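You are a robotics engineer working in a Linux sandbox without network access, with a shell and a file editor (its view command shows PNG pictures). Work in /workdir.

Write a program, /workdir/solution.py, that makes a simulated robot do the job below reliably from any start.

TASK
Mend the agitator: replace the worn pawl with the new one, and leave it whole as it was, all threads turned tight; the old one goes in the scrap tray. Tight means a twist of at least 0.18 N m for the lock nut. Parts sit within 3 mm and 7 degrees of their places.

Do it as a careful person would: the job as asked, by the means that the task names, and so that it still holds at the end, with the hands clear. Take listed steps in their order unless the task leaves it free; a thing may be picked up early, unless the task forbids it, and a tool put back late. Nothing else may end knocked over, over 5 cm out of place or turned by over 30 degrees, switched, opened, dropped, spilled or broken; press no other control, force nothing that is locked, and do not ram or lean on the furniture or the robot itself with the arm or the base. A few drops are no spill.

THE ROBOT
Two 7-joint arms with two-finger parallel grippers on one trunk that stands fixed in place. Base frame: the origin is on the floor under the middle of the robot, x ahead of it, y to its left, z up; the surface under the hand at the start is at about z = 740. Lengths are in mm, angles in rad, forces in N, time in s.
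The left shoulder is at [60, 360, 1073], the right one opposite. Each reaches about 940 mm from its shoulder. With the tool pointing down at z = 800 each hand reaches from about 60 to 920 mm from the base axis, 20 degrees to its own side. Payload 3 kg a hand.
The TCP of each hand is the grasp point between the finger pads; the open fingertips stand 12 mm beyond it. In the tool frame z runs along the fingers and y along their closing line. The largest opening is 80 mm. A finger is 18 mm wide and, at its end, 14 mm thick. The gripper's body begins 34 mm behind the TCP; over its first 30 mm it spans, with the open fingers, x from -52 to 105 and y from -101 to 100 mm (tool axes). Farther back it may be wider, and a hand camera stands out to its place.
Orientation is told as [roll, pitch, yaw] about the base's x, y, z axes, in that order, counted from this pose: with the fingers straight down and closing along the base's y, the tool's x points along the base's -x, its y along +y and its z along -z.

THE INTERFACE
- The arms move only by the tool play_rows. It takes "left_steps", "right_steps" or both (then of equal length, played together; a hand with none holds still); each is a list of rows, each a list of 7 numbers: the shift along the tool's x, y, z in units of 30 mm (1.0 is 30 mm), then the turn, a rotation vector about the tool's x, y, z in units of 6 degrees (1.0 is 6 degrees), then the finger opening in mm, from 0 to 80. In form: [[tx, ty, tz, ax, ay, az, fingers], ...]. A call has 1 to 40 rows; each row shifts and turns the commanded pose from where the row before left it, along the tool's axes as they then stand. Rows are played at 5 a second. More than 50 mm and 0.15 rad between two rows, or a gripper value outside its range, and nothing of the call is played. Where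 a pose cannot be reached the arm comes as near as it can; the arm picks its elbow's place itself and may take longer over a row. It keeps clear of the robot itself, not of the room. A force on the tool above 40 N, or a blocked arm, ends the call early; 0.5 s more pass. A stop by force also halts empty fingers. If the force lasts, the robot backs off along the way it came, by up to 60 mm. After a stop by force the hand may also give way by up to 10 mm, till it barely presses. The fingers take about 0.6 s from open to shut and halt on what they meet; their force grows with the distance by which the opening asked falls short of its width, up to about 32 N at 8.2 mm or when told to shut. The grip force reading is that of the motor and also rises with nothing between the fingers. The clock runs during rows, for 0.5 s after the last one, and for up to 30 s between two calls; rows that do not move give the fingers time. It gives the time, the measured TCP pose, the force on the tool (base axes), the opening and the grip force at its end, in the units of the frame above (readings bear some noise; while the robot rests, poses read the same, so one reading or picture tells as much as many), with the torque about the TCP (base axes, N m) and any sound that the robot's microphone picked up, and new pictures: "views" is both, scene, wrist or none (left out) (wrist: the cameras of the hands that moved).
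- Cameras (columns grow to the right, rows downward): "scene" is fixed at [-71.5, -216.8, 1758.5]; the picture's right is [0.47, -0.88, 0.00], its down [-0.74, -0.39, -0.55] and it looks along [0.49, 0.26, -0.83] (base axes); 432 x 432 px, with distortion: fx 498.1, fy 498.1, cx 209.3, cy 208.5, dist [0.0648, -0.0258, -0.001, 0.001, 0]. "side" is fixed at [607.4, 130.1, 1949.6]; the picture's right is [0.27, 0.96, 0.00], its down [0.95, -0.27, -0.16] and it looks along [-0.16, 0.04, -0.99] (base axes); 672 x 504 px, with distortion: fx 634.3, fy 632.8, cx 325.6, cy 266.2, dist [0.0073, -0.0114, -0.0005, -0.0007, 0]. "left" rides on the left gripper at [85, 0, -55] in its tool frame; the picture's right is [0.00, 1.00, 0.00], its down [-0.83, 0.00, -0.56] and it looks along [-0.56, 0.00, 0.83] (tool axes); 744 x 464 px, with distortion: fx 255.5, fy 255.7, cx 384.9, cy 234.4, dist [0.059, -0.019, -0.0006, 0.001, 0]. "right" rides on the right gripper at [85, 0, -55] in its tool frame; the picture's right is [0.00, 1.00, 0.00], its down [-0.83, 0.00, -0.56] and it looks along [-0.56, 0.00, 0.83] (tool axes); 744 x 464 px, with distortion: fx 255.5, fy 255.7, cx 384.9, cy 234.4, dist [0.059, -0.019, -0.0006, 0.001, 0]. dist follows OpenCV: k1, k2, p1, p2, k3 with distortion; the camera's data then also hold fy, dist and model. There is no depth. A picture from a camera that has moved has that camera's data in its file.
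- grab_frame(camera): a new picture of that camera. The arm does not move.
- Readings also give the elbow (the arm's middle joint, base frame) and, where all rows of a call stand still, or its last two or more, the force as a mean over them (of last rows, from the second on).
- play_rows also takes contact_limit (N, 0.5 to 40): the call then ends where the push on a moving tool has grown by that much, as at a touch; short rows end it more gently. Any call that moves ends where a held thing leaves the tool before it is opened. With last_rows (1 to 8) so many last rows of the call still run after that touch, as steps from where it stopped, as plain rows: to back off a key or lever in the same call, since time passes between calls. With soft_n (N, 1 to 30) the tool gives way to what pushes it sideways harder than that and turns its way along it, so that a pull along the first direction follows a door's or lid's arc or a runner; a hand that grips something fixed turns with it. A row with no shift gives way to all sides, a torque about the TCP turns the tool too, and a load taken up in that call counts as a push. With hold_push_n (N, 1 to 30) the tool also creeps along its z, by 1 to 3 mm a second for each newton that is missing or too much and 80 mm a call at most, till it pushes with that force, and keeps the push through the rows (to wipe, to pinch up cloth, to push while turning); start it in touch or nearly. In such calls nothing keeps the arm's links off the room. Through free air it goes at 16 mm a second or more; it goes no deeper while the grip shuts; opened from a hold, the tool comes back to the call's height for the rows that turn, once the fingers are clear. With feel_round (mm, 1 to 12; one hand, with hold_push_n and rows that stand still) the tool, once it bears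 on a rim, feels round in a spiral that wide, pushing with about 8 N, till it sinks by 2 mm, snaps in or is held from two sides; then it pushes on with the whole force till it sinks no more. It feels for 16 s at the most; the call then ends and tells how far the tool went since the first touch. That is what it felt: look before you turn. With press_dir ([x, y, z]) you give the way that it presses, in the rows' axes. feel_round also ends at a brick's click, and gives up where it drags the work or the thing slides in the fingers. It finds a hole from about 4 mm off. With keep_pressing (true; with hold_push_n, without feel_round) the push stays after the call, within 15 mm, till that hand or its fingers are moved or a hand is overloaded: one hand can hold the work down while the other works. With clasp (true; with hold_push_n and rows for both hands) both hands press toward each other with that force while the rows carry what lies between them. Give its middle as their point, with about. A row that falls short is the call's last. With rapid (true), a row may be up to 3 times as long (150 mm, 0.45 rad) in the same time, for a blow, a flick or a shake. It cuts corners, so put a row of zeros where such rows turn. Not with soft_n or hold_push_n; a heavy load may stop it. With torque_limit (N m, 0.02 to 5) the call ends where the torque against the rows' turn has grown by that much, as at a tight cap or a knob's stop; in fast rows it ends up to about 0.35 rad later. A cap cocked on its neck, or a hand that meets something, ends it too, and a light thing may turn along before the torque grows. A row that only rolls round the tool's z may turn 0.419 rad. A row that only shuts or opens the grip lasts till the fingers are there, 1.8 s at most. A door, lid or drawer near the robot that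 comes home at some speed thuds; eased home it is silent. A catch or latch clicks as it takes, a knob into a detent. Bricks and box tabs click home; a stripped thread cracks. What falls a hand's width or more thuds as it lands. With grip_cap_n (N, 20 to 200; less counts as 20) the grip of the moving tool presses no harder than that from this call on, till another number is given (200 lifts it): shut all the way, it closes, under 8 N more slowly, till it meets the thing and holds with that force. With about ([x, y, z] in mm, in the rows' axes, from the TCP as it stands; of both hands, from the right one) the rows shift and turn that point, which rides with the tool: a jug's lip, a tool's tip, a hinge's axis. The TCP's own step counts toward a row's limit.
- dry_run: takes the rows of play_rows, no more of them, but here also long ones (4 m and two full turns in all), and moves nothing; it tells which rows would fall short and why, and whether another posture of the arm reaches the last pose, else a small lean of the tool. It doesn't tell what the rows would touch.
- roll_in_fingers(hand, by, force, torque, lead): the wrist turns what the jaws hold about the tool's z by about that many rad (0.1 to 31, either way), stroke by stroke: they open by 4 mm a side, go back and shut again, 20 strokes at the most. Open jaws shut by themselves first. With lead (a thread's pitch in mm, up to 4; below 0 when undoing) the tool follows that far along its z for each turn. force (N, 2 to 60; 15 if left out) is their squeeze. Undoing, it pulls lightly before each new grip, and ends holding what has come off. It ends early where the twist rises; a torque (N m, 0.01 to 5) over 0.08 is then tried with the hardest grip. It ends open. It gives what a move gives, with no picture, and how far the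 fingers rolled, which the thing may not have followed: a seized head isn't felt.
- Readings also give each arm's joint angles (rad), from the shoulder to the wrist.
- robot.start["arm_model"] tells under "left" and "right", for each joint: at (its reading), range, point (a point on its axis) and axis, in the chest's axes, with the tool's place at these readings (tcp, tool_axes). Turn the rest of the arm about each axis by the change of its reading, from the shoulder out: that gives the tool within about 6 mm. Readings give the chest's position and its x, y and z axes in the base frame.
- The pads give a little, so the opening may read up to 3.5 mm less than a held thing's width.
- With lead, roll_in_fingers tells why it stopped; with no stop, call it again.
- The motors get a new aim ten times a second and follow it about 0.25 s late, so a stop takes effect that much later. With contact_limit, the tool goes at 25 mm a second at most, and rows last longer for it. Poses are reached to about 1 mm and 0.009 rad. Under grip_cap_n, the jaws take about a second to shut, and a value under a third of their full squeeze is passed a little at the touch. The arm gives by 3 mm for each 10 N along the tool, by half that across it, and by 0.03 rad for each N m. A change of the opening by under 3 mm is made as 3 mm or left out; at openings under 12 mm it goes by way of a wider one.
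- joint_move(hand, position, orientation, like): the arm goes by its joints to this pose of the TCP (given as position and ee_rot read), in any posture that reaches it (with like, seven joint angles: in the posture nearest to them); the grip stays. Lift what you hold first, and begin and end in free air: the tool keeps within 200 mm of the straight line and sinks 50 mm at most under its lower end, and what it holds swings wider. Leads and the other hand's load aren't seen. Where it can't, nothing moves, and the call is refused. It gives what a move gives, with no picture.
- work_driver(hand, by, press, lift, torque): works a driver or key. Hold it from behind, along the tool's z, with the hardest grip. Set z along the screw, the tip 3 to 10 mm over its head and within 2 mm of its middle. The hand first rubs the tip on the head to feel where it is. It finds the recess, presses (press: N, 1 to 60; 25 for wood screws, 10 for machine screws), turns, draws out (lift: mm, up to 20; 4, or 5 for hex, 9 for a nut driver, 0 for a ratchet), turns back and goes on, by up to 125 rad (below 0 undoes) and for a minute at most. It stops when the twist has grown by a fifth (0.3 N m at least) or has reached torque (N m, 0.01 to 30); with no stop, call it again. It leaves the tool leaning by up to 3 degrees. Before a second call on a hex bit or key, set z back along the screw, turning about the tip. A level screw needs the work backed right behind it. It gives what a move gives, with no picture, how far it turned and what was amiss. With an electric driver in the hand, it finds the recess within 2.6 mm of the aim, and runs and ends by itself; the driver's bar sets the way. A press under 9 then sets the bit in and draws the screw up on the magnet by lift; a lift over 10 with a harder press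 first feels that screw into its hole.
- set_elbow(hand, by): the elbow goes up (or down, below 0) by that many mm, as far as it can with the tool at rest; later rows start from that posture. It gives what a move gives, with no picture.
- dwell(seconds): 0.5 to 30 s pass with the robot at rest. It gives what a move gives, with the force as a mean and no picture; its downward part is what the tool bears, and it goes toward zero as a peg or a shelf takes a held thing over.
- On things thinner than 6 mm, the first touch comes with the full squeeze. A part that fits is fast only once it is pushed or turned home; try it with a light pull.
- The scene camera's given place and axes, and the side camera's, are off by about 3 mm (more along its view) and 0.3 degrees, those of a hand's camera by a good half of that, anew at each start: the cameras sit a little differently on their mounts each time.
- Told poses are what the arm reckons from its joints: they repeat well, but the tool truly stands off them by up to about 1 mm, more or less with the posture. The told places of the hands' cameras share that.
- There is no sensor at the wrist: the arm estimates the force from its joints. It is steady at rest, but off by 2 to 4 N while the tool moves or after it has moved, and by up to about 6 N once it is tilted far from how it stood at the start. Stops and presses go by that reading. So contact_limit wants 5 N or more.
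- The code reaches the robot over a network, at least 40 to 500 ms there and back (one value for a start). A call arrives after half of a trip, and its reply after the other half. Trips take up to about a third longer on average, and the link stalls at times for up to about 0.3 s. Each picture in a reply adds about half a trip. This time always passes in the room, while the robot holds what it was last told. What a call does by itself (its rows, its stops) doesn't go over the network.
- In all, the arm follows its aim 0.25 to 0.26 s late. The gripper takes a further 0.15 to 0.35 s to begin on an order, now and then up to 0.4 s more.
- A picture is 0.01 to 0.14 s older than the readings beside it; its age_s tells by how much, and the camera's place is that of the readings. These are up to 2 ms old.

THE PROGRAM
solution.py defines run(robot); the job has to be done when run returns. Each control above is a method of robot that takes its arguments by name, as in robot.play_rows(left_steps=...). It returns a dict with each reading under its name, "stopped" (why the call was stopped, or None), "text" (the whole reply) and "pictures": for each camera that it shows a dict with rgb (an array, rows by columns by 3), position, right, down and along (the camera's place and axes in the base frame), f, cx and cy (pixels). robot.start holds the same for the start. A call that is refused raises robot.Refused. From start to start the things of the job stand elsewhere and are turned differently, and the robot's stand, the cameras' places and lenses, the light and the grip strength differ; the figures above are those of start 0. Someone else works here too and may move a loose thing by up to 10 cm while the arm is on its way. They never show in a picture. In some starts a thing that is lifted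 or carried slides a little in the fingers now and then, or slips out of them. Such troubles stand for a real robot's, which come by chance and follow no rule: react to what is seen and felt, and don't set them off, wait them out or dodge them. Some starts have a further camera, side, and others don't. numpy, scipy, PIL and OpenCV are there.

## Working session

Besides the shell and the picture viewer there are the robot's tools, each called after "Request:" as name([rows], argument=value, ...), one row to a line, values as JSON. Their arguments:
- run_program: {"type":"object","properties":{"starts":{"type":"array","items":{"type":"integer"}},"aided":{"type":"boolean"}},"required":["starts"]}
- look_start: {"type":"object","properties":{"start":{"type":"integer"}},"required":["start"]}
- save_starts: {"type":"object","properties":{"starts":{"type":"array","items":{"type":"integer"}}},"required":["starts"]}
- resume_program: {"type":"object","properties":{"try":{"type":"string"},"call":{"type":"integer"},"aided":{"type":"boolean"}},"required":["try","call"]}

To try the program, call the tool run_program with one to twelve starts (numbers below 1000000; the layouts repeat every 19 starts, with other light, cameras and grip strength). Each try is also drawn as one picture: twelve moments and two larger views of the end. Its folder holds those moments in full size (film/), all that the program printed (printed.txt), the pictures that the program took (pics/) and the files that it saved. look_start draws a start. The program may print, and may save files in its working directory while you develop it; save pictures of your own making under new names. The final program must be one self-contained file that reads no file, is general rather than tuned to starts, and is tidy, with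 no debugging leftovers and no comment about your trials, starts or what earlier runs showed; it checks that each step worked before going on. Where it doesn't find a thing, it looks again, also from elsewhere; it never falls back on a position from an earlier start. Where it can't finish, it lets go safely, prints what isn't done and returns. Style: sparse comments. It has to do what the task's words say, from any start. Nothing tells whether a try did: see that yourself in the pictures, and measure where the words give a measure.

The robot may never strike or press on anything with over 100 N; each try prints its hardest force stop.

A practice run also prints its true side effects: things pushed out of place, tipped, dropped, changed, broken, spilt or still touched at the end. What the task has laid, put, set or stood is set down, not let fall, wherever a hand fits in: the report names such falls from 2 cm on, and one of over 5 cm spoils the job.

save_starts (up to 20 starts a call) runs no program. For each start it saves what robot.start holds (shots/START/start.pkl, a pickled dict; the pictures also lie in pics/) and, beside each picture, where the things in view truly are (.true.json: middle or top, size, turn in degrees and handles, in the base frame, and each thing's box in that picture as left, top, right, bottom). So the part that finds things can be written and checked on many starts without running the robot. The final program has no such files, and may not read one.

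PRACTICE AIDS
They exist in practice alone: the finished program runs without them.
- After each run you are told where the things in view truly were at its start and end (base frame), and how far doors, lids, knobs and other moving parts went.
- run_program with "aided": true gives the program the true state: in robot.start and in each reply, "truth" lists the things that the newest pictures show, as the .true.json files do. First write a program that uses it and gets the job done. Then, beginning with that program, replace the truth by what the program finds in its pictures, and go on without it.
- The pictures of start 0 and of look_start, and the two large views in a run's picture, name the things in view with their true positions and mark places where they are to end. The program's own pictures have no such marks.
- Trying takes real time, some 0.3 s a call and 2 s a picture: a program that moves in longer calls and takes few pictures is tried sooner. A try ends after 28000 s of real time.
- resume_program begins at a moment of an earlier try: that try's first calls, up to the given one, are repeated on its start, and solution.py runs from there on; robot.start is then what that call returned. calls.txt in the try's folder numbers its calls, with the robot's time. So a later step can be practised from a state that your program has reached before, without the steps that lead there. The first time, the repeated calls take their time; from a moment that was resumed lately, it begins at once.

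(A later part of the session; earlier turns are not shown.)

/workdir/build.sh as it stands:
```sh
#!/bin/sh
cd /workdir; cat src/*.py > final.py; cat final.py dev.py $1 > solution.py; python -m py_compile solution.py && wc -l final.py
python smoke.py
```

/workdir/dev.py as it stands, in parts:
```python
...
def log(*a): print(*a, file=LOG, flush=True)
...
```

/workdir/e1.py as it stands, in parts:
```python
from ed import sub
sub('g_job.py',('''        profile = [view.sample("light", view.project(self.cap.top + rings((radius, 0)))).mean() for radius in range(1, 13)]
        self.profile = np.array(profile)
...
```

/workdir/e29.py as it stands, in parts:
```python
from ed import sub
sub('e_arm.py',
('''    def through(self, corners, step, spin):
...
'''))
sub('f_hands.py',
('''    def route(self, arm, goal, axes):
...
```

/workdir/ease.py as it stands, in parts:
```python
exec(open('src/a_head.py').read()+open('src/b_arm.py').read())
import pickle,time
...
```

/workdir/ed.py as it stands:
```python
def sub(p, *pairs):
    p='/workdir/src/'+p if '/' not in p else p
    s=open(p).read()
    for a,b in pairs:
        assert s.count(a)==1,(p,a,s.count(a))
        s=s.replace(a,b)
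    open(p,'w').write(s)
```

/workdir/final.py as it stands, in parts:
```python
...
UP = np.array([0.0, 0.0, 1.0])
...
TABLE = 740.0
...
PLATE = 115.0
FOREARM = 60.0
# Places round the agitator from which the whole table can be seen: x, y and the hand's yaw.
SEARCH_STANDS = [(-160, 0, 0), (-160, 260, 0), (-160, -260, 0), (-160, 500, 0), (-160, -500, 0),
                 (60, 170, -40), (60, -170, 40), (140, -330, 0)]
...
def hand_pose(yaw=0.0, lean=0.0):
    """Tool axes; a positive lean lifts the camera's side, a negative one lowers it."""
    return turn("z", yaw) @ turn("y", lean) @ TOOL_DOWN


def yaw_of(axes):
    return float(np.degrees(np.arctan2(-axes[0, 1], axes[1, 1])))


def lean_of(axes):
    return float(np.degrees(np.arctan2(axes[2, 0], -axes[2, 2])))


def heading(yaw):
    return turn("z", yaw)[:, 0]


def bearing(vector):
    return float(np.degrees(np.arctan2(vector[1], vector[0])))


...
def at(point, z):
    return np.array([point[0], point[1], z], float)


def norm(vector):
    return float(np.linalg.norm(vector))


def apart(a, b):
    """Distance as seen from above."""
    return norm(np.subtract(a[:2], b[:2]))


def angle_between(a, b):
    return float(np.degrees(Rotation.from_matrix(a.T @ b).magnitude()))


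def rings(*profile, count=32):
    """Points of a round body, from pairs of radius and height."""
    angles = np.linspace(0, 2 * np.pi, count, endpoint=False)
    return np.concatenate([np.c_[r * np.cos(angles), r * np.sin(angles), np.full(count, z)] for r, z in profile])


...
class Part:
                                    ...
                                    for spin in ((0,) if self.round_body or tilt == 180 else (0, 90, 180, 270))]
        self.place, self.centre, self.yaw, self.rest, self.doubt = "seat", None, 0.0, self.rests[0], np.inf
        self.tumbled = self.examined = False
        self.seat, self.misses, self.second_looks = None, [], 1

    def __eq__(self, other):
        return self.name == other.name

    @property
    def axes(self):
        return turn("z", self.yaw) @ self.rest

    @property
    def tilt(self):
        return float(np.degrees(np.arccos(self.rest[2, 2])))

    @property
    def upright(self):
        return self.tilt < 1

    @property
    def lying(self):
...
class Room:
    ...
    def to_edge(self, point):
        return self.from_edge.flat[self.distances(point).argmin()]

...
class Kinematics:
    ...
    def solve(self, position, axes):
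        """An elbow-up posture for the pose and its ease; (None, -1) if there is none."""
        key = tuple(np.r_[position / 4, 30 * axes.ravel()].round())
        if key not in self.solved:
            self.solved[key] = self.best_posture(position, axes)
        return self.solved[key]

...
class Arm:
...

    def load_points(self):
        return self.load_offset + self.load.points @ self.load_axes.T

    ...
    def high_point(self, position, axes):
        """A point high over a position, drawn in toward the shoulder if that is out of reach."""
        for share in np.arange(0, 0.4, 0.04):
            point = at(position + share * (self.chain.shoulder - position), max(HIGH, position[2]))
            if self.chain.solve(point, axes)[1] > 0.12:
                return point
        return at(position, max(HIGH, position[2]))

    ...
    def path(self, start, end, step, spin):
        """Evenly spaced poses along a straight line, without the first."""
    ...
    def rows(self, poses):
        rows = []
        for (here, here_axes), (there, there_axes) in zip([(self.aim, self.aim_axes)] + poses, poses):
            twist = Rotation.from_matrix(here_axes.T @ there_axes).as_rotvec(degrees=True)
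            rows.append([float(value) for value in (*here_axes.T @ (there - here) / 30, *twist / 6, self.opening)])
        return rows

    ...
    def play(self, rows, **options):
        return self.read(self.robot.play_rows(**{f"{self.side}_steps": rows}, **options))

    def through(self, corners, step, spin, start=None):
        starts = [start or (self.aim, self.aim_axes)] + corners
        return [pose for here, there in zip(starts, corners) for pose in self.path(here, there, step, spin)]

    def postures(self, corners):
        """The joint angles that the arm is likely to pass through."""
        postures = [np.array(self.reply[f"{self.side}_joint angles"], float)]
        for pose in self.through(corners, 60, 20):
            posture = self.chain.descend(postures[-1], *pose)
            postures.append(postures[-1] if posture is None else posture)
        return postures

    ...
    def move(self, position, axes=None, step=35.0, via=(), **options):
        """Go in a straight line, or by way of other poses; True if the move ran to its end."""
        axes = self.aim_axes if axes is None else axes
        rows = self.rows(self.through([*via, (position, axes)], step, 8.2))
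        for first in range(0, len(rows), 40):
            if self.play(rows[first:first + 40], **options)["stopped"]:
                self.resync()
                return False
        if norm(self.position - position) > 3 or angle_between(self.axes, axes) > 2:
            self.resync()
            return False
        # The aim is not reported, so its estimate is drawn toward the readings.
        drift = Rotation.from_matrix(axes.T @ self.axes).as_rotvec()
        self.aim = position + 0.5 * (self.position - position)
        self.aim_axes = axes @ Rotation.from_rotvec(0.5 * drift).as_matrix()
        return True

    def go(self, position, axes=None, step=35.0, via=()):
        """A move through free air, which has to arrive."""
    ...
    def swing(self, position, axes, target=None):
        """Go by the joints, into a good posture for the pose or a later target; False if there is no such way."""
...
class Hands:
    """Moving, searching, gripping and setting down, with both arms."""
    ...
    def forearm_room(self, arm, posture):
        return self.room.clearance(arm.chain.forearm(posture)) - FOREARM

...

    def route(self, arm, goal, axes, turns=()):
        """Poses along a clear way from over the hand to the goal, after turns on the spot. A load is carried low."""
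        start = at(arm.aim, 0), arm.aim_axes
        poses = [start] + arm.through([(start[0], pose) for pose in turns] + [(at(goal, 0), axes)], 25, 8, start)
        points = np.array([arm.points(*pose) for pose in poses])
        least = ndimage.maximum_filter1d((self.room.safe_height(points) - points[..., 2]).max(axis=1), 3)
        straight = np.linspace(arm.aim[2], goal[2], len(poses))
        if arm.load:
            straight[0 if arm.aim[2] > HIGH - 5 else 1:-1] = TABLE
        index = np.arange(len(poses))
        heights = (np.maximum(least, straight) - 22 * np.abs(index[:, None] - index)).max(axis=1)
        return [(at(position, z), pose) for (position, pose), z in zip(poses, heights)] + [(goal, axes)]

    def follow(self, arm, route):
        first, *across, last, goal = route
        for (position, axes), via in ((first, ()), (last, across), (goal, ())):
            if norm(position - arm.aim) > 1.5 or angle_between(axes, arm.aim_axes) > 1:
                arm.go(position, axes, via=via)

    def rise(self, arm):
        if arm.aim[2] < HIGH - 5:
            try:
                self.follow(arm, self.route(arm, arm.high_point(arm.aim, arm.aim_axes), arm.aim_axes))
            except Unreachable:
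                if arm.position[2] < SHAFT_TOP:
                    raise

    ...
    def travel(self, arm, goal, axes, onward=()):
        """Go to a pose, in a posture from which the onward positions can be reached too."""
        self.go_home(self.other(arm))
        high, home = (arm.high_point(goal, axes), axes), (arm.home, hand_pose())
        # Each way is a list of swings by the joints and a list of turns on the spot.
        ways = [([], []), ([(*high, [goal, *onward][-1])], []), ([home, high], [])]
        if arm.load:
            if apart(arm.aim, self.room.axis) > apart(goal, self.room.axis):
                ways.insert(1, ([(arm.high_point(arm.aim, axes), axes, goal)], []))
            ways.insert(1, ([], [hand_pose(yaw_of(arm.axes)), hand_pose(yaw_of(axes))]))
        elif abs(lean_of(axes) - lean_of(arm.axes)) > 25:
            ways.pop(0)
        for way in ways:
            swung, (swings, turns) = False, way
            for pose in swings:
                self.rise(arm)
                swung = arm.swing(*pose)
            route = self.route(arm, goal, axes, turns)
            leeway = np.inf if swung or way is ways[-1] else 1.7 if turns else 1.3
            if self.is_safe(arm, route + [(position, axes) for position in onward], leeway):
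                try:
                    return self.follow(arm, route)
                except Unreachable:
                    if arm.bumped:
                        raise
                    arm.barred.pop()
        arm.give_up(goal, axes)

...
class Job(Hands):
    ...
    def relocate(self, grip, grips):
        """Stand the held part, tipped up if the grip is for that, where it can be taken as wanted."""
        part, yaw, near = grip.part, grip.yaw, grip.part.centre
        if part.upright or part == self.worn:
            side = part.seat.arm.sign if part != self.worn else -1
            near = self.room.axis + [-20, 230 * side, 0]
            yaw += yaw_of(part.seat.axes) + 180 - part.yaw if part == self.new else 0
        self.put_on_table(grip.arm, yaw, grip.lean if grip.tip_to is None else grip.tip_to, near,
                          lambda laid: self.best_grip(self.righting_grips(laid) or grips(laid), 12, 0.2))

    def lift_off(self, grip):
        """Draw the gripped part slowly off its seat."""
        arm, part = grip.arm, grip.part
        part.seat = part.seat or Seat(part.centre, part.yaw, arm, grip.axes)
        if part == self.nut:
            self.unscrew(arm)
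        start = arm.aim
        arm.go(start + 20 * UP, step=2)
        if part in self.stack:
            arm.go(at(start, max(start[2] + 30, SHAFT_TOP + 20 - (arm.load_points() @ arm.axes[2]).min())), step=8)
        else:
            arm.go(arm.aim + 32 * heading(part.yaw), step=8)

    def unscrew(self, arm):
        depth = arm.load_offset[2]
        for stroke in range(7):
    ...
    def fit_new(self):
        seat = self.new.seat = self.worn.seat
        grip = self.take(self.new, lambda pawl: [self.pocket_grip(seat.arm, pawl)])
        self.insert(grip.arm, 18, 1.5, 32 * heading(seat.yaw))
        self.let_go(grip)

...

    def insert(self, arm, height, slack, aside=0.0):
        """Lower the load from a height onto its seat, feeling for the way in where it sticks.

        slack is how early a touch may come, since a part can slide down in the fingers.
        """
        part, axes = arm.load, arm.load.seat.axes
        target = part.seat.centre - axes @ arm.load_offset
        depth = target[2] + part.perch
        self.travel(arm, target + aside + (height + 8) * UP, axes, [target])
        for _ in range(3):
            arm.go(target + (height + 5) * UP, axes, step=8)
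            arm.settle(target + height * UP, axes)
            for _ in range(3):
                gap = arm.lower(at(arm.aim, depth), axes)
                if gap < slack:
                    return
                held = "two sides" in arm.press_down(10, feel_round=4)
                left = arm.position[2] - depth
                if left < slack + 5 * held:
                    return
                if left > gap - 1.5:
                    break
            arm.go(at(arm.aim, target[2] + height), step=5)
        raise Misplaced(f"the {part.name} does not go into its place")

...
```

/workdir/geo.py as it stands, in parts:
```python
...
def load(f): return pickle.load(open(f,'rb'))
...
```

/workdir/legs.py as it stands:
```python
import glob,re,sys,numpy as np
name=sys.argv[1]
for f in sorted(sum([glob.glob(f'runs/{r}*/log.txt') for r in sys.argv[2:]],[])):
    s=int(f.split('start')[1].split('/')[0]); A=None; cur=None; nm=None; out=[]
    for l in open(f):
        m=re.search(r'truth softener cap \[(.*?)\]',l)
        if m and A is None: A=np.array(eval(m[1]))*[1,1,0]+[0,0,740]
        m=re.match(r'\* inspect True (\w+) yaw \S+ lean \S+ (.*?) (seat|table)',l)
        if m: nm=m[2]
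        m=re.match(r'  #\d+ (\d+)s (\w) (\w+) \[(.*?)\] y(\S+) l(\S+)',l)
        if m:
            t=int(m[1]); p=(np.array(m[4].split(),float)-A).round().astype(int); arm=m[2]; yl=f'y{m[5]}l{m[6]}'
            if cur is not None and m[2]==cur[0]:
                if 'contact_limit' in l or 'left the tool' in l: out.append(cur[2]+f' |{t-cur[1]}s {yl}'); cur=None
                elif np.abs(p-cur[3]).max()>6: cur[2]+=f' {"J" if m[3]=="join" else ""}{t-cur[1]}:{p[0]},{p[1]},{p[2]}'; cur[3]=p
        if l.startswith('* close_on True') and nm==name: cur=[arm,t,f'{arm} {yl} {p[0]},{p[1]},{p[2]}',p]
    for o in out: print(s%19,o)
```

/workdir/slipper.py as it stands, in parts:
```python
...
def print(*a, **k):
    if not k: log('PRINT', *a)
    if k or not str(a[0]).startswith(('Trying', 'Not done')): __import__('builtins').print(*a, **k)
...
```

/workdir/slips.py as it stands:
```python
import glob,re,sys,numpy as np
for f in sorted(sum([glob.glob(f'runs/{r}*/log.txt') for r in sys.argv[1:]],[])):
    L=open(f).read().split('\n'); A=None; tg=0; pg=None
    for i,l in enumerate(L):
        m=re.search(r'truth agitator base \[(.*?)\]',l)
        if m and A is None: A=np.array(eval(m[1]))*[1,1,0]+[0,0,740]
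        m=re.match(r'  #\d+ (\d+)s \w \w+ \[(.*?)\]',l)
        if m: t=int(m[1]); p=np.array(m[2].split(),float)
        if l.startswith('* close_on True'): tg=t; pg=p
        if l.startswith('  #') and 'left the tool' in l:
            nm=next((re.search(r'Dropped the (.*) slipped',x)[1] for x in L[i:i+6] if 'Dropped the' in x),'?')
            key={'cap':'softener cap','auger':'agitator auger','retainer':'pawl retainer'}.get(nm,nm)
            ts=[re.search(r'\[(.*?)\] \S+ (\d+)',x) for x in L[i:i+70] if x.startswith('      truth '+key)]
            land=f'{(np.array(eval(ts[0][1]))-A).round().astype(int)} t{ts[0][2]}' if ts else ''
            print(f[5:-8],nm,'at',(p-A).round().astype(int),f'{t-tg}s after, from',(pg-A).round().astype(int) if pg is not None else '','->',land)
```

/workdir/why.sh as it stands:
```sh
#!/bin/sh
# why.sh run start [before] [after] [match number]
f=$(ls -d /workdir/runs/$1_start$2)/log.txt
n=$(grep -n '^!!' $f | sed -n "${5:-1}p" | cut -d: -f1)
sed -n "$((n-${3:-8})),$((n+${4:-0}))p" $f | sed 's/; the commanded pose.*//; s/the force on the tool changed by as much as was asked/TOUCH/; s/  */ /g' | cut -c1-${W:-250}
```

```bash
cd /workdir && python legs.py "worn pawl" 041 | sort -n -s -k1,1 | cut -c1-170; f=runs/041_start767/log.txt; n=$(grep -n '^\* close_on True' $f | sed -n 7p | cut -d: -f1); sed -n "$((n-2)),$((n+22))p" $f | sed 's/; the commanded pose.*//; s/  */ /g; s/F\[[^]]*\]//' | cut -c1-230
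```

```text
0 r y-0l-35 -28,0,132 3:-29,0,152 4:-61,0,151 6:-61,-1,248 9:190,-229,69 |13s y-20l-20
1 r y-0l-35 -30,0,132 3:-30,0,151 5:-62,0,151 6:-61,0,233 10:203,-269,69 |14s y20l-20
4 r y-1l-35 -29,1,132 3:-29,1,151 5:-61,1,151 6:-61,1,211 10:69,-250,80 10:70,-251,70 |15s y20l-20
6 r y0l-35 -29,0,132 2:-29,-1,152 4:-61,0,152 5:-61,-1,165 9:-22,-354,69 |13s y80l-20
7 l y0l-35 -29,0,132 3:-29,0,152 4:-61,0,152 6:-61,0,210 9:70,-217,110 10:69,-218,70 |15s y20l-20
8 l y-0l-35 -28,0,131 4:-28,0,150 5:-60,1,151 7:-60,1,164 11:-54,-323,69 |16s y-60l-20
9 r y-0l-35 -29,0,132 2:-29,0,151 4:-61,0,152 5:-61,0,211 8:72,-181,80 9:73,-181,70 |13s y80l-20
10 r y-1l-35 -29,0,133 3:-29,1,152 4:-60,1,153 5:-60,0,211 9:66,-216,70 |13s y80l-20
14 r y-0l-35 -30,0,132 3:-29,0,151 4:-62,1,151 5:-62,1,165 11:-66,-308,70 |15s y60l-20
16 r y0l-35 -29,0,131 3:-29,-1,151 4:-62,-2,151 5:-62,-2,164 11:-32,-312,71 |15s y80l-20
17 r y0l-35 -29,0,132 2:-29,0,151 4:-61,1,152 5:-61,0,165 8:5,-227,70 |12s y100l-20
18 r y0l-35 -28,1,132 3:-29,0,151 4:-61,0,151 6:-61,1,233 9:116,-268,70 |14s y20l-20
 #162 470s l play [479.7 541.7 762.6] y-62 l-35 w38.1  q[-0.3 0.5 -0.2 2.3 1.2 0.8 -2.7] {'contact_limit': 6} 
 #163 472s l play [479.6 541.7 762.4] y-62 l-35 w21.1  q[-0.3 0.5 -0.2 2.3 1.2 0.8 -2.7] 
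* close_on True [ 5.4 0. 12.8] (0.0cpu)
 #164 474s l play [ 479.5 542.6 1078.4] y-62 l-35 w21.1  q[-0.3 -0.2 -0.3 2.4 0.6 1.2 -2. ] 
 #165 476s l play [ 480.2 542.4 1100.5] y-62 l-35 w21.1  q[-0.3 -0.3 -0.3 2.3 0.6 1.2 -1.9] 
 #166 479s l join [ 480.4 541.5 1099.7] y-0 l-35 w21.1  q[ 0.3 -0.7 -0.8 2.7 -0.5 0.4 -0.1] 
 #168 482s l play [479.4 541.5 792. ] y-0 l-35 w21.1  q[ 1.8 -0.7 -2.4 2.7 0. -0.6 -0.8] 
 #169 483s l play [482. 539.4 792.6] y-0 l-35 w21.1  q[ 1.9 -0.7 -2.4 2.7 -0. -0.6 -0.8] left hand out of reach, approached as far as the arm can: row 1 (row 1: joint 6 at its end (1 is at the shoulder); short by 21.0 mm and 0.0 r
 #170 484s l play [481.9 539.2 792.5] y-0 l-35 w21.1  q[ 1.9 -0.7 -2.4 2.7 -0. -0.6 -0.8] 
 #171 487s l play [ 482.7 539.1 1078.5] y-0 l-35 w21.1  q[ 0.3 -0.7 -0.8 2.7 -0.5 0.4 -0.1] 
 #172 488s l play [ 482.3 539.6 1099.7] y-0 l-35 w21.1  q[ 0.3 -0.7 -0.8 2.7 -0.5 0.4 -0.1] 
* swing REFUSED [ 599.1 310. 1100. ] (0.0cpu)
 #174 491s l join [ 380.3 519.7 1150.4] y-0 l0 w21.1  q[-0.4 -0.6 -0. 2.5 -0. 1.3 -0.5] 
 #175 494s l join [ 599.6 310. 1099.9] y-0 l-35 w21.1  q[ 0.1 -0.2 0. 2.5 -0.2 0.3 0.2] 
 #177 497s l play [599.2 311.7 905. ] y-0 l-35 w21.1  q[-0.2 0.3 0.1 2.3 -2. -0. 1.9] 
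 #178 499s l play [598.8 310.4 898.2] y-0 l-35 w21.1  q[-0.2 0.3 0.2 2.3 -2.1 -0. 2. ] 
 #179 500s l play [631.3 310.2 894.9] y-0 l-35 w21.1  q[-0.3 0.3 0.2 2.2 -1.9 0. 1.8] 
 #180 501s l play [630.7 308.9 890.4] y-0 l-35 w21.1  q[-0.3 0.4 0.2 2.2 -1.9 0. 1.8] 
 #181 502s l play [631.1 310.4 893.9] y-0 l-35 w21.1  q[-0.3 0.3 0.2 2.2 -1.9 0. 1.8] 
 #182 503s l play [631.1 309.8 890.5] y-0 l-35 w21.1  q[-0.3 0.4 0.2 2.2 -1.9 0. 1.8] 
 #183 506s l play [631.5 309.8 872.1] y-0 l-35 w21.1  q[-0.4 0.4 0.4 2.2 -2. 0.1 1.9] {'contact_limit': 6} stopped in row 8 (left hand): the force on the tool changed by as much as was asked
* insert DONE [] t=505.9 (0.3cpu)
 #184 507s l play [631.5 309.9 872.1] y-0 l-35 w38.1  q[-0.4 0.4 0.4 2.2 -2. 0.1 1.9] 
 #185 509s l play [631.3 310. 899.5] y-0 l-35 w38.1  q[-0.4 0.3 0.3 2.2 -1.8 0.1 1.7] 
 #186 510s l play [631.2 310.2 899.8] y-0 l-35 w38.1  q[-0.4 0.3 0.3 2.2 -1.8 0. 1.7] {'views': 'wrist'} 
```

```bash
cd /workdir && cp final.py final_042.py && rm -rf src_042 && cp -r src src_042 && cat > e30.py <<'E'
from ed import sub
sub('e_arm.py',
('''        for first in range(0, len(rows), 40):
            if self.play(rows[first:first + 40], **options)["stopped"]:
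''','''        for batch in np.array_split(rows, np.ceil(len(rows) / 40)):
            if self.play(batch.tolist(), **options)["stopped"]:
'''))
sub('f_hands.py',
('''    def route(self, arm, goal, axes, turns=()):
        """Poses along a clear way from over the hand to the goal, after turns on the spot. A load is carried low."""
        start = at(arm.aim, 0), arm.aim_axes
        poses = [start] + arm.through([(start[0], pose) for pose in turns] + [(at(goal, 0), axes)], 25, 8, start)
''','''    def sidestep(self, arm, position, axes):
        """Poses from a position on; a pawl over its pocket goes on slowly, out to where it is clear of the shaft."""
        beside_shaft = arm.load and not arm.load.round_body and apart(position, self.room.axis) < 45
        outward = heading(bearing(position - self.room.axis)) if beside_shaft else np.zeros(3)
        return [(position + length * outward, axes) for length in range(0, 33 if beside_shaft else 1, 8)]

    def route(self, arm, goal, axes, turns=(), bend=0.0):
        """Poses along a clear way to the goal, after turns on the spot and bent to one side. A load is carried low."""
        way_out, way_in = self.sidestep(arm, arm.aim, arm.aim_axes), self.sidestep(arm, goal, axes)[::-1]
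        start, end = at(way_out[-1][0], 0), at(way_in[0][0], 0)
        corners = [(start, pose) for pose in (arm.aim_axes, *turns)] + [(end, axes)]
        if bend:
            line = arm.path(*corners[-2:], 25, 8)
            middle, pose = line[len(line) // 2]
            corners.insert(-1, (middle + bend * heading(bearing(end - start) + 90), pose))
        poses = corners[:1] + arm.through(corners[1:], 25, 8, corners[0])
'''),
('''        return [(at(position, z), pose) for (position, pose), z in zip(poses, heights)] + [(goal, axes)]

    def follow(self, arm, route):
        first, *across, last, goal = route
        for (position, axes), via in ((first, ()), (last, across), (goal, ())):
            if norm(position - arm.aim) > 1.5 or angle_between(axes, arm.aim_axes) > 1:
                arm.go(position, axes, via=via)
''','''        across = [(at(position, z), pose) for (position, pose), z in zip(poses, heights)]
        # A pose given twice makes a still row, which keeps the arm from cutting that corner.
        return way_out[1:] + across[:1] + across + across[-1:] + way_in

    def hazard(self, arm, route):
        """A measure of how readily the load would bounce off the table on this route; the skirt throws it far."""
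        points = [position + axes @ arm.load_offset for position, axes in route]
        bounces = [(point[2] - TABLE) * (3 if apart(point, self.room.axis) < PLATE else 1) for point in points]
        return sum((bounce / max(self.room.to_edge(point), 10)) ** 2 for bounce, point in zip(bounces, points))

    def routes(self, arm, goal, axes):
        """The routes worth trying: the straight one and, before it, the safest ones for a load."""
        if arm.load:
            upright = [hand_pose(yaw_of(arm.axes)), hand_pose(yaw_of(axes))]
            routes = [self.route(arm, goal, axes, turns, bend) for turns in ((), upright) for bend in BENDS]
            yield from sorted(routes, key=partial(self.hazard, arm))[:8]
        yield self.route(arm, goal, axes)

    def follow(self, arm, route):
        arm.go(*route[-1], via=route[:-1])
'''),
('''        # Each way is a list of swings by the joints and a list of turns on the spot.
        ways = [([], []), ([(*high, [goal, *onward][-1])], []), ([home, high], [])]
        if arm.load:
            if apart(arm.aim, self.room.axis) > apart(goal, self.room.axis):
                ways.insert(1, ([(arm.high_point(arm.aim, axes), axes, goal)], []))
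            ways.insert(1, ([], [hand_pose(yaw_of(arm.axes)), hand_pose(yaw_of(axes))]))
        elif abs(lean_of(axes) - lean_of(arm.axes)) > 25:
            ways.pop(0)
        for way in ways:
            swung, (swings, turns) = False, way
            for pose in swings:
                self.rise(arm)
                swung = arm.swing(*pose)
            route = self.route(arm, goal, axes, turns)
            leeway = np.inf if swung or way is ways[-1] else 1.7 if turns else 1.3
            if self.is_safe(arm, route + [(position, axes) for position in onward], leeway):
''','''        # Each way begins with a list of swings by the joints.
        ways = [[], [(*high, [goal, *onward][-1])], [home, high]]
        if arm.load and apart(arm.aim, self.room.axis) > apart(goal, self.room.axis):
            ways.insert(1, [(arm.high_point(arm.aim, axes), axes, goal)])
        elif not arm.load and abs(lean_of(axes) - lean_of(arm.axes)) > 25:
            ways.pop(0)
        for swings in ways:
            swung = False
            for pose in swings:
                self.rise(arm)
                swung = arm.swing(*pose)
            leeway = np.inf if swung or swings is ways[-1] else 1.7 if arm.load else 1.3
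            route = next((route for route in self.routes(arm, goal, axes)
                          if self.is_safe(arm, route + [(position, axes) for position in onward], leeway)), None)
            if route:
'''))
sub('a_head.py',('''FOREARM = 60.0
''','''FOREARM = 60.0
BENDS = (0, -70, 70, -140, 140, -210, 210)
'''))
sub('g_job.py',
('''step=8)
        else:
            arm.go(arm.aim + 32 * heading(part.yaw), step=8)
''','''step=8)
'''),
('self.insert(grip.arm, 18, 1.5, 32 * heading(seat.yaw))','self.insert(grip.arm, 18, 1.5)'),
('def insert(self, arm, height, slack, aside=0.0):','def insert(self, arm, height, slack):'),
('''        self.travel(arm, target + aside + (height + 8) * UP, axes, [target])
        for _ in range(3):
            arm.go(target + (height + 5) * UP, axes, step=8)
''','''        self.travel(arm, target + (height + 6) * UP, axes, [target])
        for _ in range(3):
'''),
('''            arm.go(at(arm.aim, target[2] + height), step=5)
''','''            arm.go(at(arm.aim, target[2] + height + 6), step=5)
'''))
E
python e30.py && cat >> dev.py <<'E'
_safe = Hands.is_safe
def is_safe(s, arm, corners, leeway):
    t = time.process_time(); r = _safe(s, arm, corners, leeway)
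    if arm.load:
        pts = np.array([p + a @ arm.load_offset for p, a in corners]) - s.room.axis
        post, good = arm.postures(corners), arm.chain.solve(*corners[-1])[0]
        rad = np.hypot(pts[:, 0], pts[:, 1])
        log(f'~ route {arm.load.name} {r} hazard {s.hazard(arm, corners):.0f} n {len(corners)} top {pts[:,2].max():.0f} skirt {((rad < 112) & (rad > 40)).sum()} mid {pts[len(pts)//2].round()} off {0 if good is None else np.abs(post[-1]-good).max():.1f}/{leeway} fore {min(s.forearm_room(arm,q) for q in post):.0f} cpu {time.process_time()-t:.1f}')
    return r
Hands.is_safe = is_safe
E
./build.sh && awk 'length>120' final.py
```

```text
1817 final.py
smoke ok, first call joint_move
```

Request:
run_program(starts=[216,225,217,212,223,209,211,214], aided=true)

```text
start 216: the program ran to its end; ended at 782 s after 273 calls; force stops 0; side effects: none; picture: runs/044_start216/film.png
truly, at the start (base frame, mm): new pawl middle [593.0, -22.0, 748.0], turned -7.0 degrees; agitator auger middle [660.0, 310.0, 883.0], turned -90.0 degrees; softener cap middle [660.0, 310.0, 952.0], turned -90.0 degrees; scrap tray top [727.0, 94.0, 744.0], turned -60.0 degrees; agitator base middle [660.0, 310.0, 847.0], turned -90.0 degrees
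truly, at the end (base frame, mm): new pawl middle [634.0, 310.0, 858.0], turned -180.0 degrees; agitator auger middle [661.0, 311.0, 883.0], turned -89.0 degrees; softener cap middle [660.0, 310.0, 952.0], turned -90.0 degrees; worn pawl middle [727.0, 92.0, 752.0], turned -160.0 degrees; scrap tray top [728.0, 93.0, 744.0], turned -60.0 degrees
The agitator is mended.

start 225: the program ran to its end; ended at 942 s after 255 calls; force stops 0; side effects: none; picture: runs/044_start225/film.png
truly, at the start (base frame, mm): new pawl middle [423.0, -5.0, 748.0], turned 131.0 degrees; agitator auger middle [510.0, 160.0, 883.0], turned -90.0 degrees; softener cap middle [510.0, 160.0, 952.0], turned -90.0 degrees; scrap tray top [479.0, -151.0, 744.0], turned -11.0 degrees; agitator base middle [510.0, 160.0, 847.0], turned -90.0 degrees
truly, at the end (base frame, mm): new pawl middle [484.0, 160.0, 858.0], turned 180.0 degrees; agitator auger middle [511.0, 160.0, 883.0], turned -90.0 degrees; softener cap middle [510.0, 160.0, 952.0], turned -90.0 degrees; worn pawl middle [480.0, -156.0, 752.0], turned -100.0 degrees; scrap tray top [479.0, -151.0, 744.0], turned -11.0 degrees
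The agitator is mended.

start 217: the program ran to its end; ended at 1062 s after 361 calls; force stops 0; side effects: none; picture: runs/044_start217/film.png
truly, at the start (base frame, mm): new pawl middle [820.0, 2.0, 748.0], turned -148.0 degrees; agitator auger middle [760.0, 210.0, 883.0], turned -90.0 degrees; softener cap middle [760.0, 210.0, 952.0], turned -90.0 degrees; scrap tray top [706.0, -110.0, 744.0], turned -147.0 degrees
truly, at the end (base frame, mm): new pawl middle [734.0, 210.0, 858.0], turned -180.0 degrees; agitator auger middle [760.0, 210.0, 883.0], turned -90.0 degrees; softener cap middle [760.0, 210.0, 952.0], turned -90.0 degrees; worn pawl middle [705.0, -110.0, 752.0], turned 120.0 degrees; scrap tray top [706.0, -110.0, 744.0], turned -147.0 degrees
Trying again: the new pawl slipped out of the fingers.
Trying again: the lock nut slipped out of the fingers.
The agitator is mended.

start 212: the program ran to its end; ended at 518 s after 279 calls; force stops 0; side effects: none; picture: runs/044_start212/film.png
truly, at the start (base frame, mm): new pawl middle [575.0, 0.0, 748.0], turned 112.0 degrees; agitator auger middle [560.0, 160.0, 883.0], turned -90.0 degrees; softener cap middle [560.0, 160.0, 952.0], turned -90.0 degrees; scrap tray top [503.0, -96.0, 744.0], turned -84.0 degrees
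truly, at the end (base frame, mm): new pawl middle [575.0, 0.0, 748.0], turned 112.0 degrees; agitator auger middle [560.0, 160.0, 883.0], turned -90.0 degrees; lock nut middle [560.0, 160.0, 937.0], turned -90.0 degrees; softener cap middle [466.0, 884.0, 755.0], turned 90.0 degrees; scrap tray top [503.0, -96.0, 744.0], turned -84.0 degrees
Trying again: the cap slipped out of the fingers.
Stopped: the cap could not be found.
Not done: take off the cap; take off the lock nut; take off the auger; take off the retainer; find the worn pawl; put the worn pawl in the scrap tray; fit the new pawl; refit the retainer; refit the auger; refit the lock nut; refit the cap.

start 223: the program ran to its end; ended at 1034 s after 373 calls; force stops 0; side effects: none; picture: runs/044_start223/film.png
truly, at the start (base frame, mm): new pawl middle [400.0, 110.0, 748.0], turned 127.0 degrees; agitator auger middle [560.0, 110.0, 883.0], turned -90.0 degrees; softener cap middle [560.0, 110.0, 952.0], turned -90.0 degrees; scrap tray top [493.0, -198.0, 744.0], turned -52.0 degrees; scrap tray middle [493.0, -198.0, 754.0], turned -52.0 degrees
truly, at the end (base frame, mm): new pawl middle [533.0, 110.0, 858.0], turned -180.0 degrees; agitator auger middle [560.0, 110.0, 883.0], turned -94.0 degrees; softener cap middle [560.0, 110.0, 952.0], turned -89.0 degrees; worn pawl middle [493.0, -200.0, 752.0], turned -120.0 degrees; scrap tray top [493.0, -198.0, 744.0], turned -52.0 degrees
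Trying again: the auger slipped out of the fingers.
Trying again: the cap slipped out of the fingers.
The agitator is mended.

start 209: the program ran to its end; ended at 768 s after 251 calls; force stops 0; side effects: none; picture: runs/044_start209/film.png
truly, at the start (base frame, mm): new pawl middle [351.0, -161.0, 748.0], turned -77.0 degrees; agitator auger middle [460.0, 110.0, 883.0], turned -90.0 degrees; softener cap middle [460.0, 110.0, 952.0], turned -90.0 degrees; scrap tray top [649.0, -119.0, 744.0], turned -112.0 degrees
truly, at the end (base frame, mm): new pawl middle [434.0, 110.0, 858.0], turned -179.0 degrees; agitator auger middle [461.0, 110.0, 883.0], turned -90.0 degrees; softener cap middle [460.0, 110.0, 952.0], turned -90.0 degrees; worn pawl middle [648.0, -118.0, 752.0], turned 160.0 degrees; scrap tray top [649.0, -119.0, 744.0], turned -112.0 degrees
The agitator is mended.

start 211: the program ran to its end; ended at 788 s after 239 calls; force stops 0; side effects: none; picture: runs/044_start211/film.png
truly, at the start (base frame, mm): new pawl middle [460.0, 172.0, 748.0], turned -27.0 degrees; agitator auger middle [660.0, 260.0, 883.0], turned -90.0 degrees; softener cap middle [660.0, 260.0, 952.0], turned -90.0 degrees; scrap tray top [684.0, 23.0, 744.0], turned -17.0 degrees
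truly, at the end (base frame, mm): new pawl middle [634.0, 260.0, 858.0], turned 180.0 degrees; agitator auger middle [661.0, 260.0, 883.0], turned -88.0 degrees; softener cap middle [660.0, 260.0, 952.0], turned -90.0 degrees; worn pawl middle [683.0, 22.0, 752.0], turned -120.0 degrees; scrap tray top [685.0, 23.0, 744.0], turned -17.0 degrees
The agitator is mended.

start 214: the program ran to its end; ended at 741 s after 244 calls; force stops 0; side effects: none; picture: runs/044_start214/film.png
truly, at the start (base frame, mm): new pawl middle [448.0, -94.0, 748.0], turned -163.0 degrees; agitator auger middle [610.0, 210.0, 883.0], turned -90.0 degrees; softener cap middle [610.0, 210.0, 952.0], turned -90.0 degrees; scrap tray top [632.0, -97.0, 744.0], turned 65.0 degrees
truly, at the end (base frame, mm): new pawl middle [584.0, 210.0, 858.0], turned -180.0 degrees; agitator auger middle [610.0, 210.0, 883.0], turned -90.0 degrees; softener cap middle [610.0, 210.0, 952.0], turned -90.0 degrees; worn pawl middle [630.0, -95.0, 752.0], turned 160.0 degrees; scrap tray top [632.0, -97.0, 744.0], turned 65.0 degrees
The agitator is mended.
```

```bash
cd /workdir && for f in runs/044*/log.txt; do s=${f#*start}; s=${s%/*}; echo "== $((s%19))"; grep '^~ route.*pawl' $f | sed 's/~ route //; s/ pawl//; s/hazard /h/; s/  */ /g; s/ cpu.*//' | awk '{k=$2; if(k=="False"){n++; if(n<=1) print} else {print (n? "(" n " refused) ":"") $0; n=0}}'; done | cut -c1-130; python slips.py 044
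```

```text
== 0
worn True h53 n 33 top 152 skirt 8 mid [ -58. -264. 39.] off 0.1/1.7 fore 67
new False h51 n 22 top 152 skirt 7 mid [-103. -58. 108.] off 3.5/1.7 fore 78
(1 refused) new True h52 n 40 top 152 skirt 7 mid [-120. -250. 40.] off 1.1/1.7 fore 67
== 2
worn True h45 n 26 top 152 skirt 7 mid [-146. -178. 39.] off 0.8/1.7 fore 69
new True h55 n 29 top 151 skirt 9 mid [ -18. -167. 51.] off 1.1/1.7 fore 52
== 3
== 5
worn True h43 n 25 top 150 skirt 8 mid [ -81. -160. 42.] off 0.3/1.7 fore 67
new True h1 n 10 top 48 skirt 0 mid [-112. -229. 39.] off 0.7/1.7 fore 76
new True h50 n 20 top 150 skirt 7 mid [-94. -32. 128.] off 0.3/1.7 fore 69
== 7
worn True h44 n 26 top 152 skirt 8 mid [-109. -192. 39.] off 0.9/1.7 fore 67
new True h8 n 30 top 48 skirt 0 mid [-194. -30. 38.] off 0.7/1.7 fore 77
new False h53 n 20 top 151 skirt 8 mid [-80. 41. 129.] off 2.5/1.7 fore 66
(18 refused) new True h151 n 14 top 346 skirt 10 mid [-59. -1. 151.] off 0.7/inf fore 68
== 8
worn True h44 n 28 top 150 skirt 7 mid [-197. -177. 39.] off 0.4/1.7 fore 68
new True h3 n 20 top 49 skirt 0 mid [-130. -128. 39.] off 0.1/1.7 fore 90
new False h52 n 22 top 152 skirt 8 mid [-82. 69. 108.] off 2.3/1.7 fore 56
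(7 refused) new True h59 n 28 top 152 skirt 7 mid [-197. 1. 42.] off 0.5/1.7 fore 68
new True h3 n 9 top 46 skirt 0 mid [-188. 42. 36.] off 0.5/1.7 fore 71
new True h6 n 21 top 49 skirt 0 mid [-120. -99. 48.] off 0.2/1.7 fore 13
new True h52 n 20 top 151 skirt 7 mid [-84. -39. 129.] off 0.7/1.7 fore 68
== 14
worn False h46 n 27 top 152 skirt 7 mid [-186. -146. 39.] off 3.3/1.7 fore 68
(3 refused) worn True h49 n 25 top 152 skirt 10 mid [ -0. -146. 69.] off 1.6/1.7 fore 68
new True h4 n 36 top 55 skirt 0 mid [-103. -226. 51.] off 1.1/1.7 fore 21
new False h51 n 26 top 151 skirt 8 mid [ -88. -110. 68.] off 2.7/1.7 fore 84
(1 refused) new True h52 n 39 top 151 skirt 8 mid [ -20. -201. 40.] off 1.0/1.7 fore 67
== 16
worn False h49 n 28 top 152 skirt 7 mid [-183. -181. 39.] off 2.6/1.7 fore 67
(3 refused) worn True h87 n 25 top 219 skirt 10 mid [ 15. -141. 131.] off 1.5/1.7 fore 67
new True h0 n 15 top 48 skirt 0 mid [ 56. -197. 39.] off 0.1/1.7 fore 55
new True h57 n 31 top 152 skirt 8 mid [ -99. -179. 39.] off 0.0/1.7 fore 53
044_start212 cap at [-10 106 250] 7s after, from [  0   0 225] -> [-94 724  15] t90
044_start217 new pawl at [-190    1   53] 4s after, from [-191    1   23] -> [-182  -12    6] t90
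044_start217 lock nut at [-129  270   45] 6s after, from [-130  270   14] -> [-130  271    8] t0
044_start223 auger at [ -1   1 203] 3s after, from [ -1   0 183] -> 
044_start223 cap at [-20 220 126] 2s after, from [-20 219  43] -> [-19 219  30] t0
```

```bash
cd /workdir && W=170 ./why.sh 044 212 6 14 | sed 's/F\[[^]]*\] q\[[^]]*\]//'; grep -E '^\*|truth soft' runs/044_start212/log.txt | sed -n 8,30p | cut -c1-140
```

```text
 #19 34s l play [559.9 159.8 964.8] y-0 l0 w57.5  
* close_on True [ 0. 0. 13.9] (0.0cpu)
 #20 37s l play [560.3 160.1 984.5] y-0 l0 w57.5  heard: pop
 #21 39s l play [ 560.2 160.2 1017.3] y-0 l0 w57.7  
~ route cap True hazard 93 n 15 top 263 skirt 3 mid [-12. 138. 212.] off 0.3/1.7 fore 45 cpu 0.0
 #23 41s l play [549.5 266.3 989.5] y-0 l-0 w26.8  stopped in row 7 (left hand): the held thing left the tool
!! travel Dropped the cap slipped out of the fingers
!! put_on_table Dropped the cap slipped out of the fingers
!! take_off Dropped the cap slipped out of the fingers
 #24 43s l play [549.7 266.3 989.3] y-0 l-0 w67.1  
 #25 44s l play [ 549.9 266.6 1029.5] y-0 l-0 w67.1  
 #27 47s l play [ 548.8 266.2 1009.7] y-0 l-0 w80.1  
 #28 47s l play [ 548.8 266.2 1009.7] y-0 l-0 w80.1  {'views': 'wrist'} 
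 truth lock nut [560.0, 160.0, 937.0] -90.0 0
 truth softener cap [466.0, 884.0, 755.0] 90.0 90
 truth leaflet [792.0, 557.0, 873.0] -103.0 0
 pic 8 
 #30 52s l play [ 549.1 266.5 1009.6] y-90 l-0 w80.1  
 #31 52s l play [ 549.1 266.5 1009.6] y-90 l-0 w80.1  {'views': 'wrist'} 
 pic 9 
 #33 59s l play [ 549.2 266.2 1009.6] y90 l-0 w80.1  
* close_on True [ 0.   0.  13.9] (0.0cpu)
      truth softener cap [466.0, 884.0, 755.0] 90.0 90
* track cap table [470.4 857.5 768.6] yaw 180 tilt 90 ERR [  4.4 -26.5  13.6] 90 ttilt 90
* search DONE True ['cap'] t=59.4 (0.4cpu)
* miss DONE  ['cap'] t=59.4 (0.0cpu)
* examine False tumbled True pic 10 cap lost [470.4 857.5 768.6] yaw 180 tilt 90 ERR [  4.4 -26.5  13.6] 90 ttilt 90 (0.5cpu)
* search DONE False ['cap'] t=124.1 (1.2cpu)
* recover DONE  [] t=124.1 (2.2cpu)
* measure pics [19, 20] match 0.00 cap seat [559.8 160.  952.9] yaw 0 tilt 0 ERR [  93.8 -724.   197.9] -90 ttilt 90 (0.0cpu)
* miss DONE  ['cap'] t=132.5 (0.0cpu)
* inspect False left yaw 0 lean 0 cap seat [559.8 160.  952.9] yaw 0 tilt 0 ERR [  93.8 -724.   197.9] -90 ttilt 90 (0.2cpu)
* measure pics [21, 22] match 0.00 cap seat [559.8 160.  952.9] yaw 0 tilt 0 ERR [  93.8 -724.   197.9] -90 ttilt 90 (0.0cpu)
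* miss DONE  ['cap'] t=137.7 (0.0cpu)
* inspect False left yaw 0 lean 0 cap lost [559.8 160.  952.9] yaw 0 tilt 0 ERR [  93.8 -724.   197.9] -90 ttilt 90 (0.2cpu)
* search DONE False ['cap'] t=247.5 (1.6cpu)
* track cap table [461.2 872.2 768.6] yaw 180 tilt 90 ERR [ -4.8 -11.8  13.6] 90 ttilt 90
* search DONE True ['cap'] t=338.4 (1.2cpu)
* miss DONE  ['cap'] t=338.4 (0.0cpu)
* examine False tumbled True pic 43 cap lost [461.2 872.2 768.6] yaw 180 tilt 90 ERR [ -4.8 -11.8  13.6] 90 ttilt 90 (0.5cpu)
* search DONE False ['cap'] t=396.5 (1.0cpu)
* measure pics [52, 53] match 0.00 cap seat [559.8 160.  952.9] yaw 0 tilt 0 ERR [  93.8 -724.   197.9] -90 ttilt 90 (0.0cpu)
* miss DONE  ['cap'] t=404.7 (0.0cpu)
* inspect False left yaw 0 lean 0 cap seat [559.8 160.  952.9] yaw 0 tilt 0 ERR [  93.8 -724.   197.9] -90 ttilt 90 (0.2cpu)
```

```bash
cd /workdir && python drops.py 03 04 2>/dev/null | grep -E " (cap|auger|retainer|lock nut) \[" | sed 's/^ *L[0-9]* //; s/NAT //' | python -c "
import sys,re,collections
rows=collections.defaultdict(list)
for l in sys.stdin:
    m=re.match(r'(.*?) \[(.*?)\] -> (\[(.*?)\] t(\d+)|\?):(.*)',l)
    p=eval(m[2]); r=(p[0]**2+p[1]**2)**.5
    zone='axis' if r<20 else 'skirt' if r<145 else 'high' if p[2]>120 else 'low'
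    rows[m[1],zone].append((m[4] or '?')+('!' if 'Stopped' in l or m[6].count('notfound')>1 else ''))
for k in sorted(rows): print(k,len(rows[k]),' '.join(rows[k]) if k[1] in('skirt','high') else [x for x in rows[k] if '!' in x])
"
```

```text
('auger', 'axis') 11 []
('auger', 'high') 6 -42,339,46 60,290,45 66,127,49! -10,369,46 159,21,44! -8,348,46
('auger', 'low') 2 []
('auger', 'skirt') 12 8,173,46! 14,24,189! -6,27,189! -64,520,44 80,245,46 4,28,189! 2,28,189! -6,27,189! 20,18,188 231,-329,42 -12,145,49! 164,101,44!
('cap', 'axis') 7 ['15,6,215!']
('cap', 'high') 3 -38,211,30 -39,210,30 -19,219,30
('cap', 'low') 4 []
('cap', 'skirt') 5 -11,256,30 10,281,71 182,679,29! -14,229,30 -94,724,15!
('lock nut', 'axis') 2 []
('lock nut', 'low') 8 ['?!']
('lock nut', 'skirt') 5 -98,158,14! ?! -126,235,8 -237,107,8 -120,201,48
('retainer', 'axis') 8 []
('retainer', 'high') 2 -52,153,10 -70,229,10
('retainer', 'low') 1 []
('retainer', 'skirt') 1 -150,257,14
```

```bash
cd /workdir && cat > e31.py <<'E'
from ed import sub
sub('a_head.py',('''def rings(*profile''','''def thin_out(poses, step):
    """As few of the poses as rows of this length allow."""
    kept = poses[:1]
    for pose, (position, axes) in zip(poses[1:], poses[2:]):
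        if norm(position - kept[-1][0]) > step or angle_between(axes, kept[-1][1]) > 8.2:
            kept.append(pose)
    return kept + poses[-1:]


def rings(*profile'''))
sub('e_arm.py',('''    def load_points(self):''','''    @property
    def stride(self):
        """The length of a row in free air; a load is not kept aloft for long."""
        return 48.0 if self.load else 35.0

    def load_points(self):'''))
sub('f_hands.py',
('range(0, 33 if beside_shaft else 1, 8)','range(0, 34 if beside_shaft else 1, 11)'),
('corners[1:], 25, 8, corners[0])','corners[1:], 11.9, 4, corners[0])'),
('.max(axis=1), 3)','.max(axis=1), 5)'),
('- 22 * np.abs(index','- 20 * np.abs(index'),
('''        across = [(at(position, z), pose) for (position, pose), z in zip(poses, heights)]
        # A pose given twice makes a still row, which keeps the arm from cutting that corner.
        return way_out[1:] + across[:1] + across + across[-1:] + way_in
''','''        across = thin_out([(at(position, z), pose) for (position, pose), z in zip(poses, heights)], arm.stride)
        # A pose given twice makes a still row, which keeps the arm from cutting that corner.
        return way_out[1:] + across[:1] + across + across[-1:] + way_in
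'''),
('arm.go(*route[-1], via=route[:-1])','arm.go(*route[-1], arm.stride, via=route[:-1])'))
sub('g_job.py',
('''            side = part.seat.arm.sign if part != self.worn else -1
            near = self.room.axis + [-20, 230 * side, 0]
''','''            near = self.room.axis + [-20, 230 if part in self.stack else -230, 0]
'''))
E
python e31.py && ./build.sh && awk 'length>120' final.py; grep -n "def route" -A28 src/f_hands.py | head -40
```

```text
1830 final.py
smoke ok, first call joint_move
104:    def route(self, arm, goal, axes, turns=(), bend=0.0):
105-        """Poses along a clear way to the goal, after turns on the spot and bent to one side. A load is carried low."""
106-        way_out, way_in = self.sidestep(arm, arm.aim, arm.aim_axes), self.sidestep(arm, goal, axes)[::-1]
107-        start, end = at(way_out[-1][0], 0), at(way_in[0][0], 0)
108-        corners = [(start, pose) for pose in (arm.aim_axes, *turns)] + [(end, axes)]
109-        if bend:
110-            line = arm.path(*corners[-2:], 25, 8)
111-            middle, pose = line[len(line) // 2]
112-            corners.insert(-1, (middle + bend * heading(bearing(end - start) + 90), pose))
113-        poses = corners[:1] + arm.through(corners[1:], 11.9, 4, corners[0])
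114-        points = np.array([arm.points(*pose) for pose in poses])
115-        least = ndimage.maximum_filter1d((self.room.safe_height(points) - points[..., 2]).max(axis=1), 5)
116-        straight = np.linspace(arm.aim[2], goal[2], len(poses))
117-        if arm.load:
118-            straight[0 if arm.aim[2] > HIGH - 5 else 1:-1] = TABLE
119-        index = np.arange(len(poses))
120-        heights = (np.maximum(least, straight) - 20 * np.abs(index[:, None] - index)).max(axis=1)
121-        across = thin_out([(at(position, z), pose) for (position, pose), z in zip(poses, heights)], arm.stride)
122-        # A pose given twice makes a still row, which keeps the arm from cutting that corner.
123-        return way_out[1:] + across[:1] + across + across[-1:] + way_in
124-
125-    def hazard(self, arm, route):
126-        """A measure of how readily the load would bounce off the table on this route; the skirt throws it far."""
127-        points = [position + axes @ arm.load_offset for position, axes in route]
128-        bounces = [(point[2] - TABLE) * (3 if apart(point, self.room.axis) < PLATE else 1) for point in points]
129-        return sum((bounce / max(self.room.to_edge(point), 10)) ** 2 for bounce, point in zip(bounces, points))
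130-
131:    def routes(self, arm, goal, axes):
132-        """The routes worth trying: the straight one and, before it, the safest ones for a load."""
133-        if arm.load:
134-            upright = [hand_pose(yaw_of(arm.axes)), hand_pose(yaw_of(axes))]
135-            routes = [self.route(arm, goal, axes, turns, bend) for turns in ((), upright) for bend in BENDS]
136-            yield from sorted(routes, key=partial(self.hazard, arm))[:8]
137-        yield self.route(arm, goal, axes)
138-
139-    def follow(self, arm, route):
140-        arm.go(*route[-1], arm.stride, via=route[:-1])
141-
142-    def rise(self, arm):
143-        if arm.aim[2] < HIGH - 5:
```

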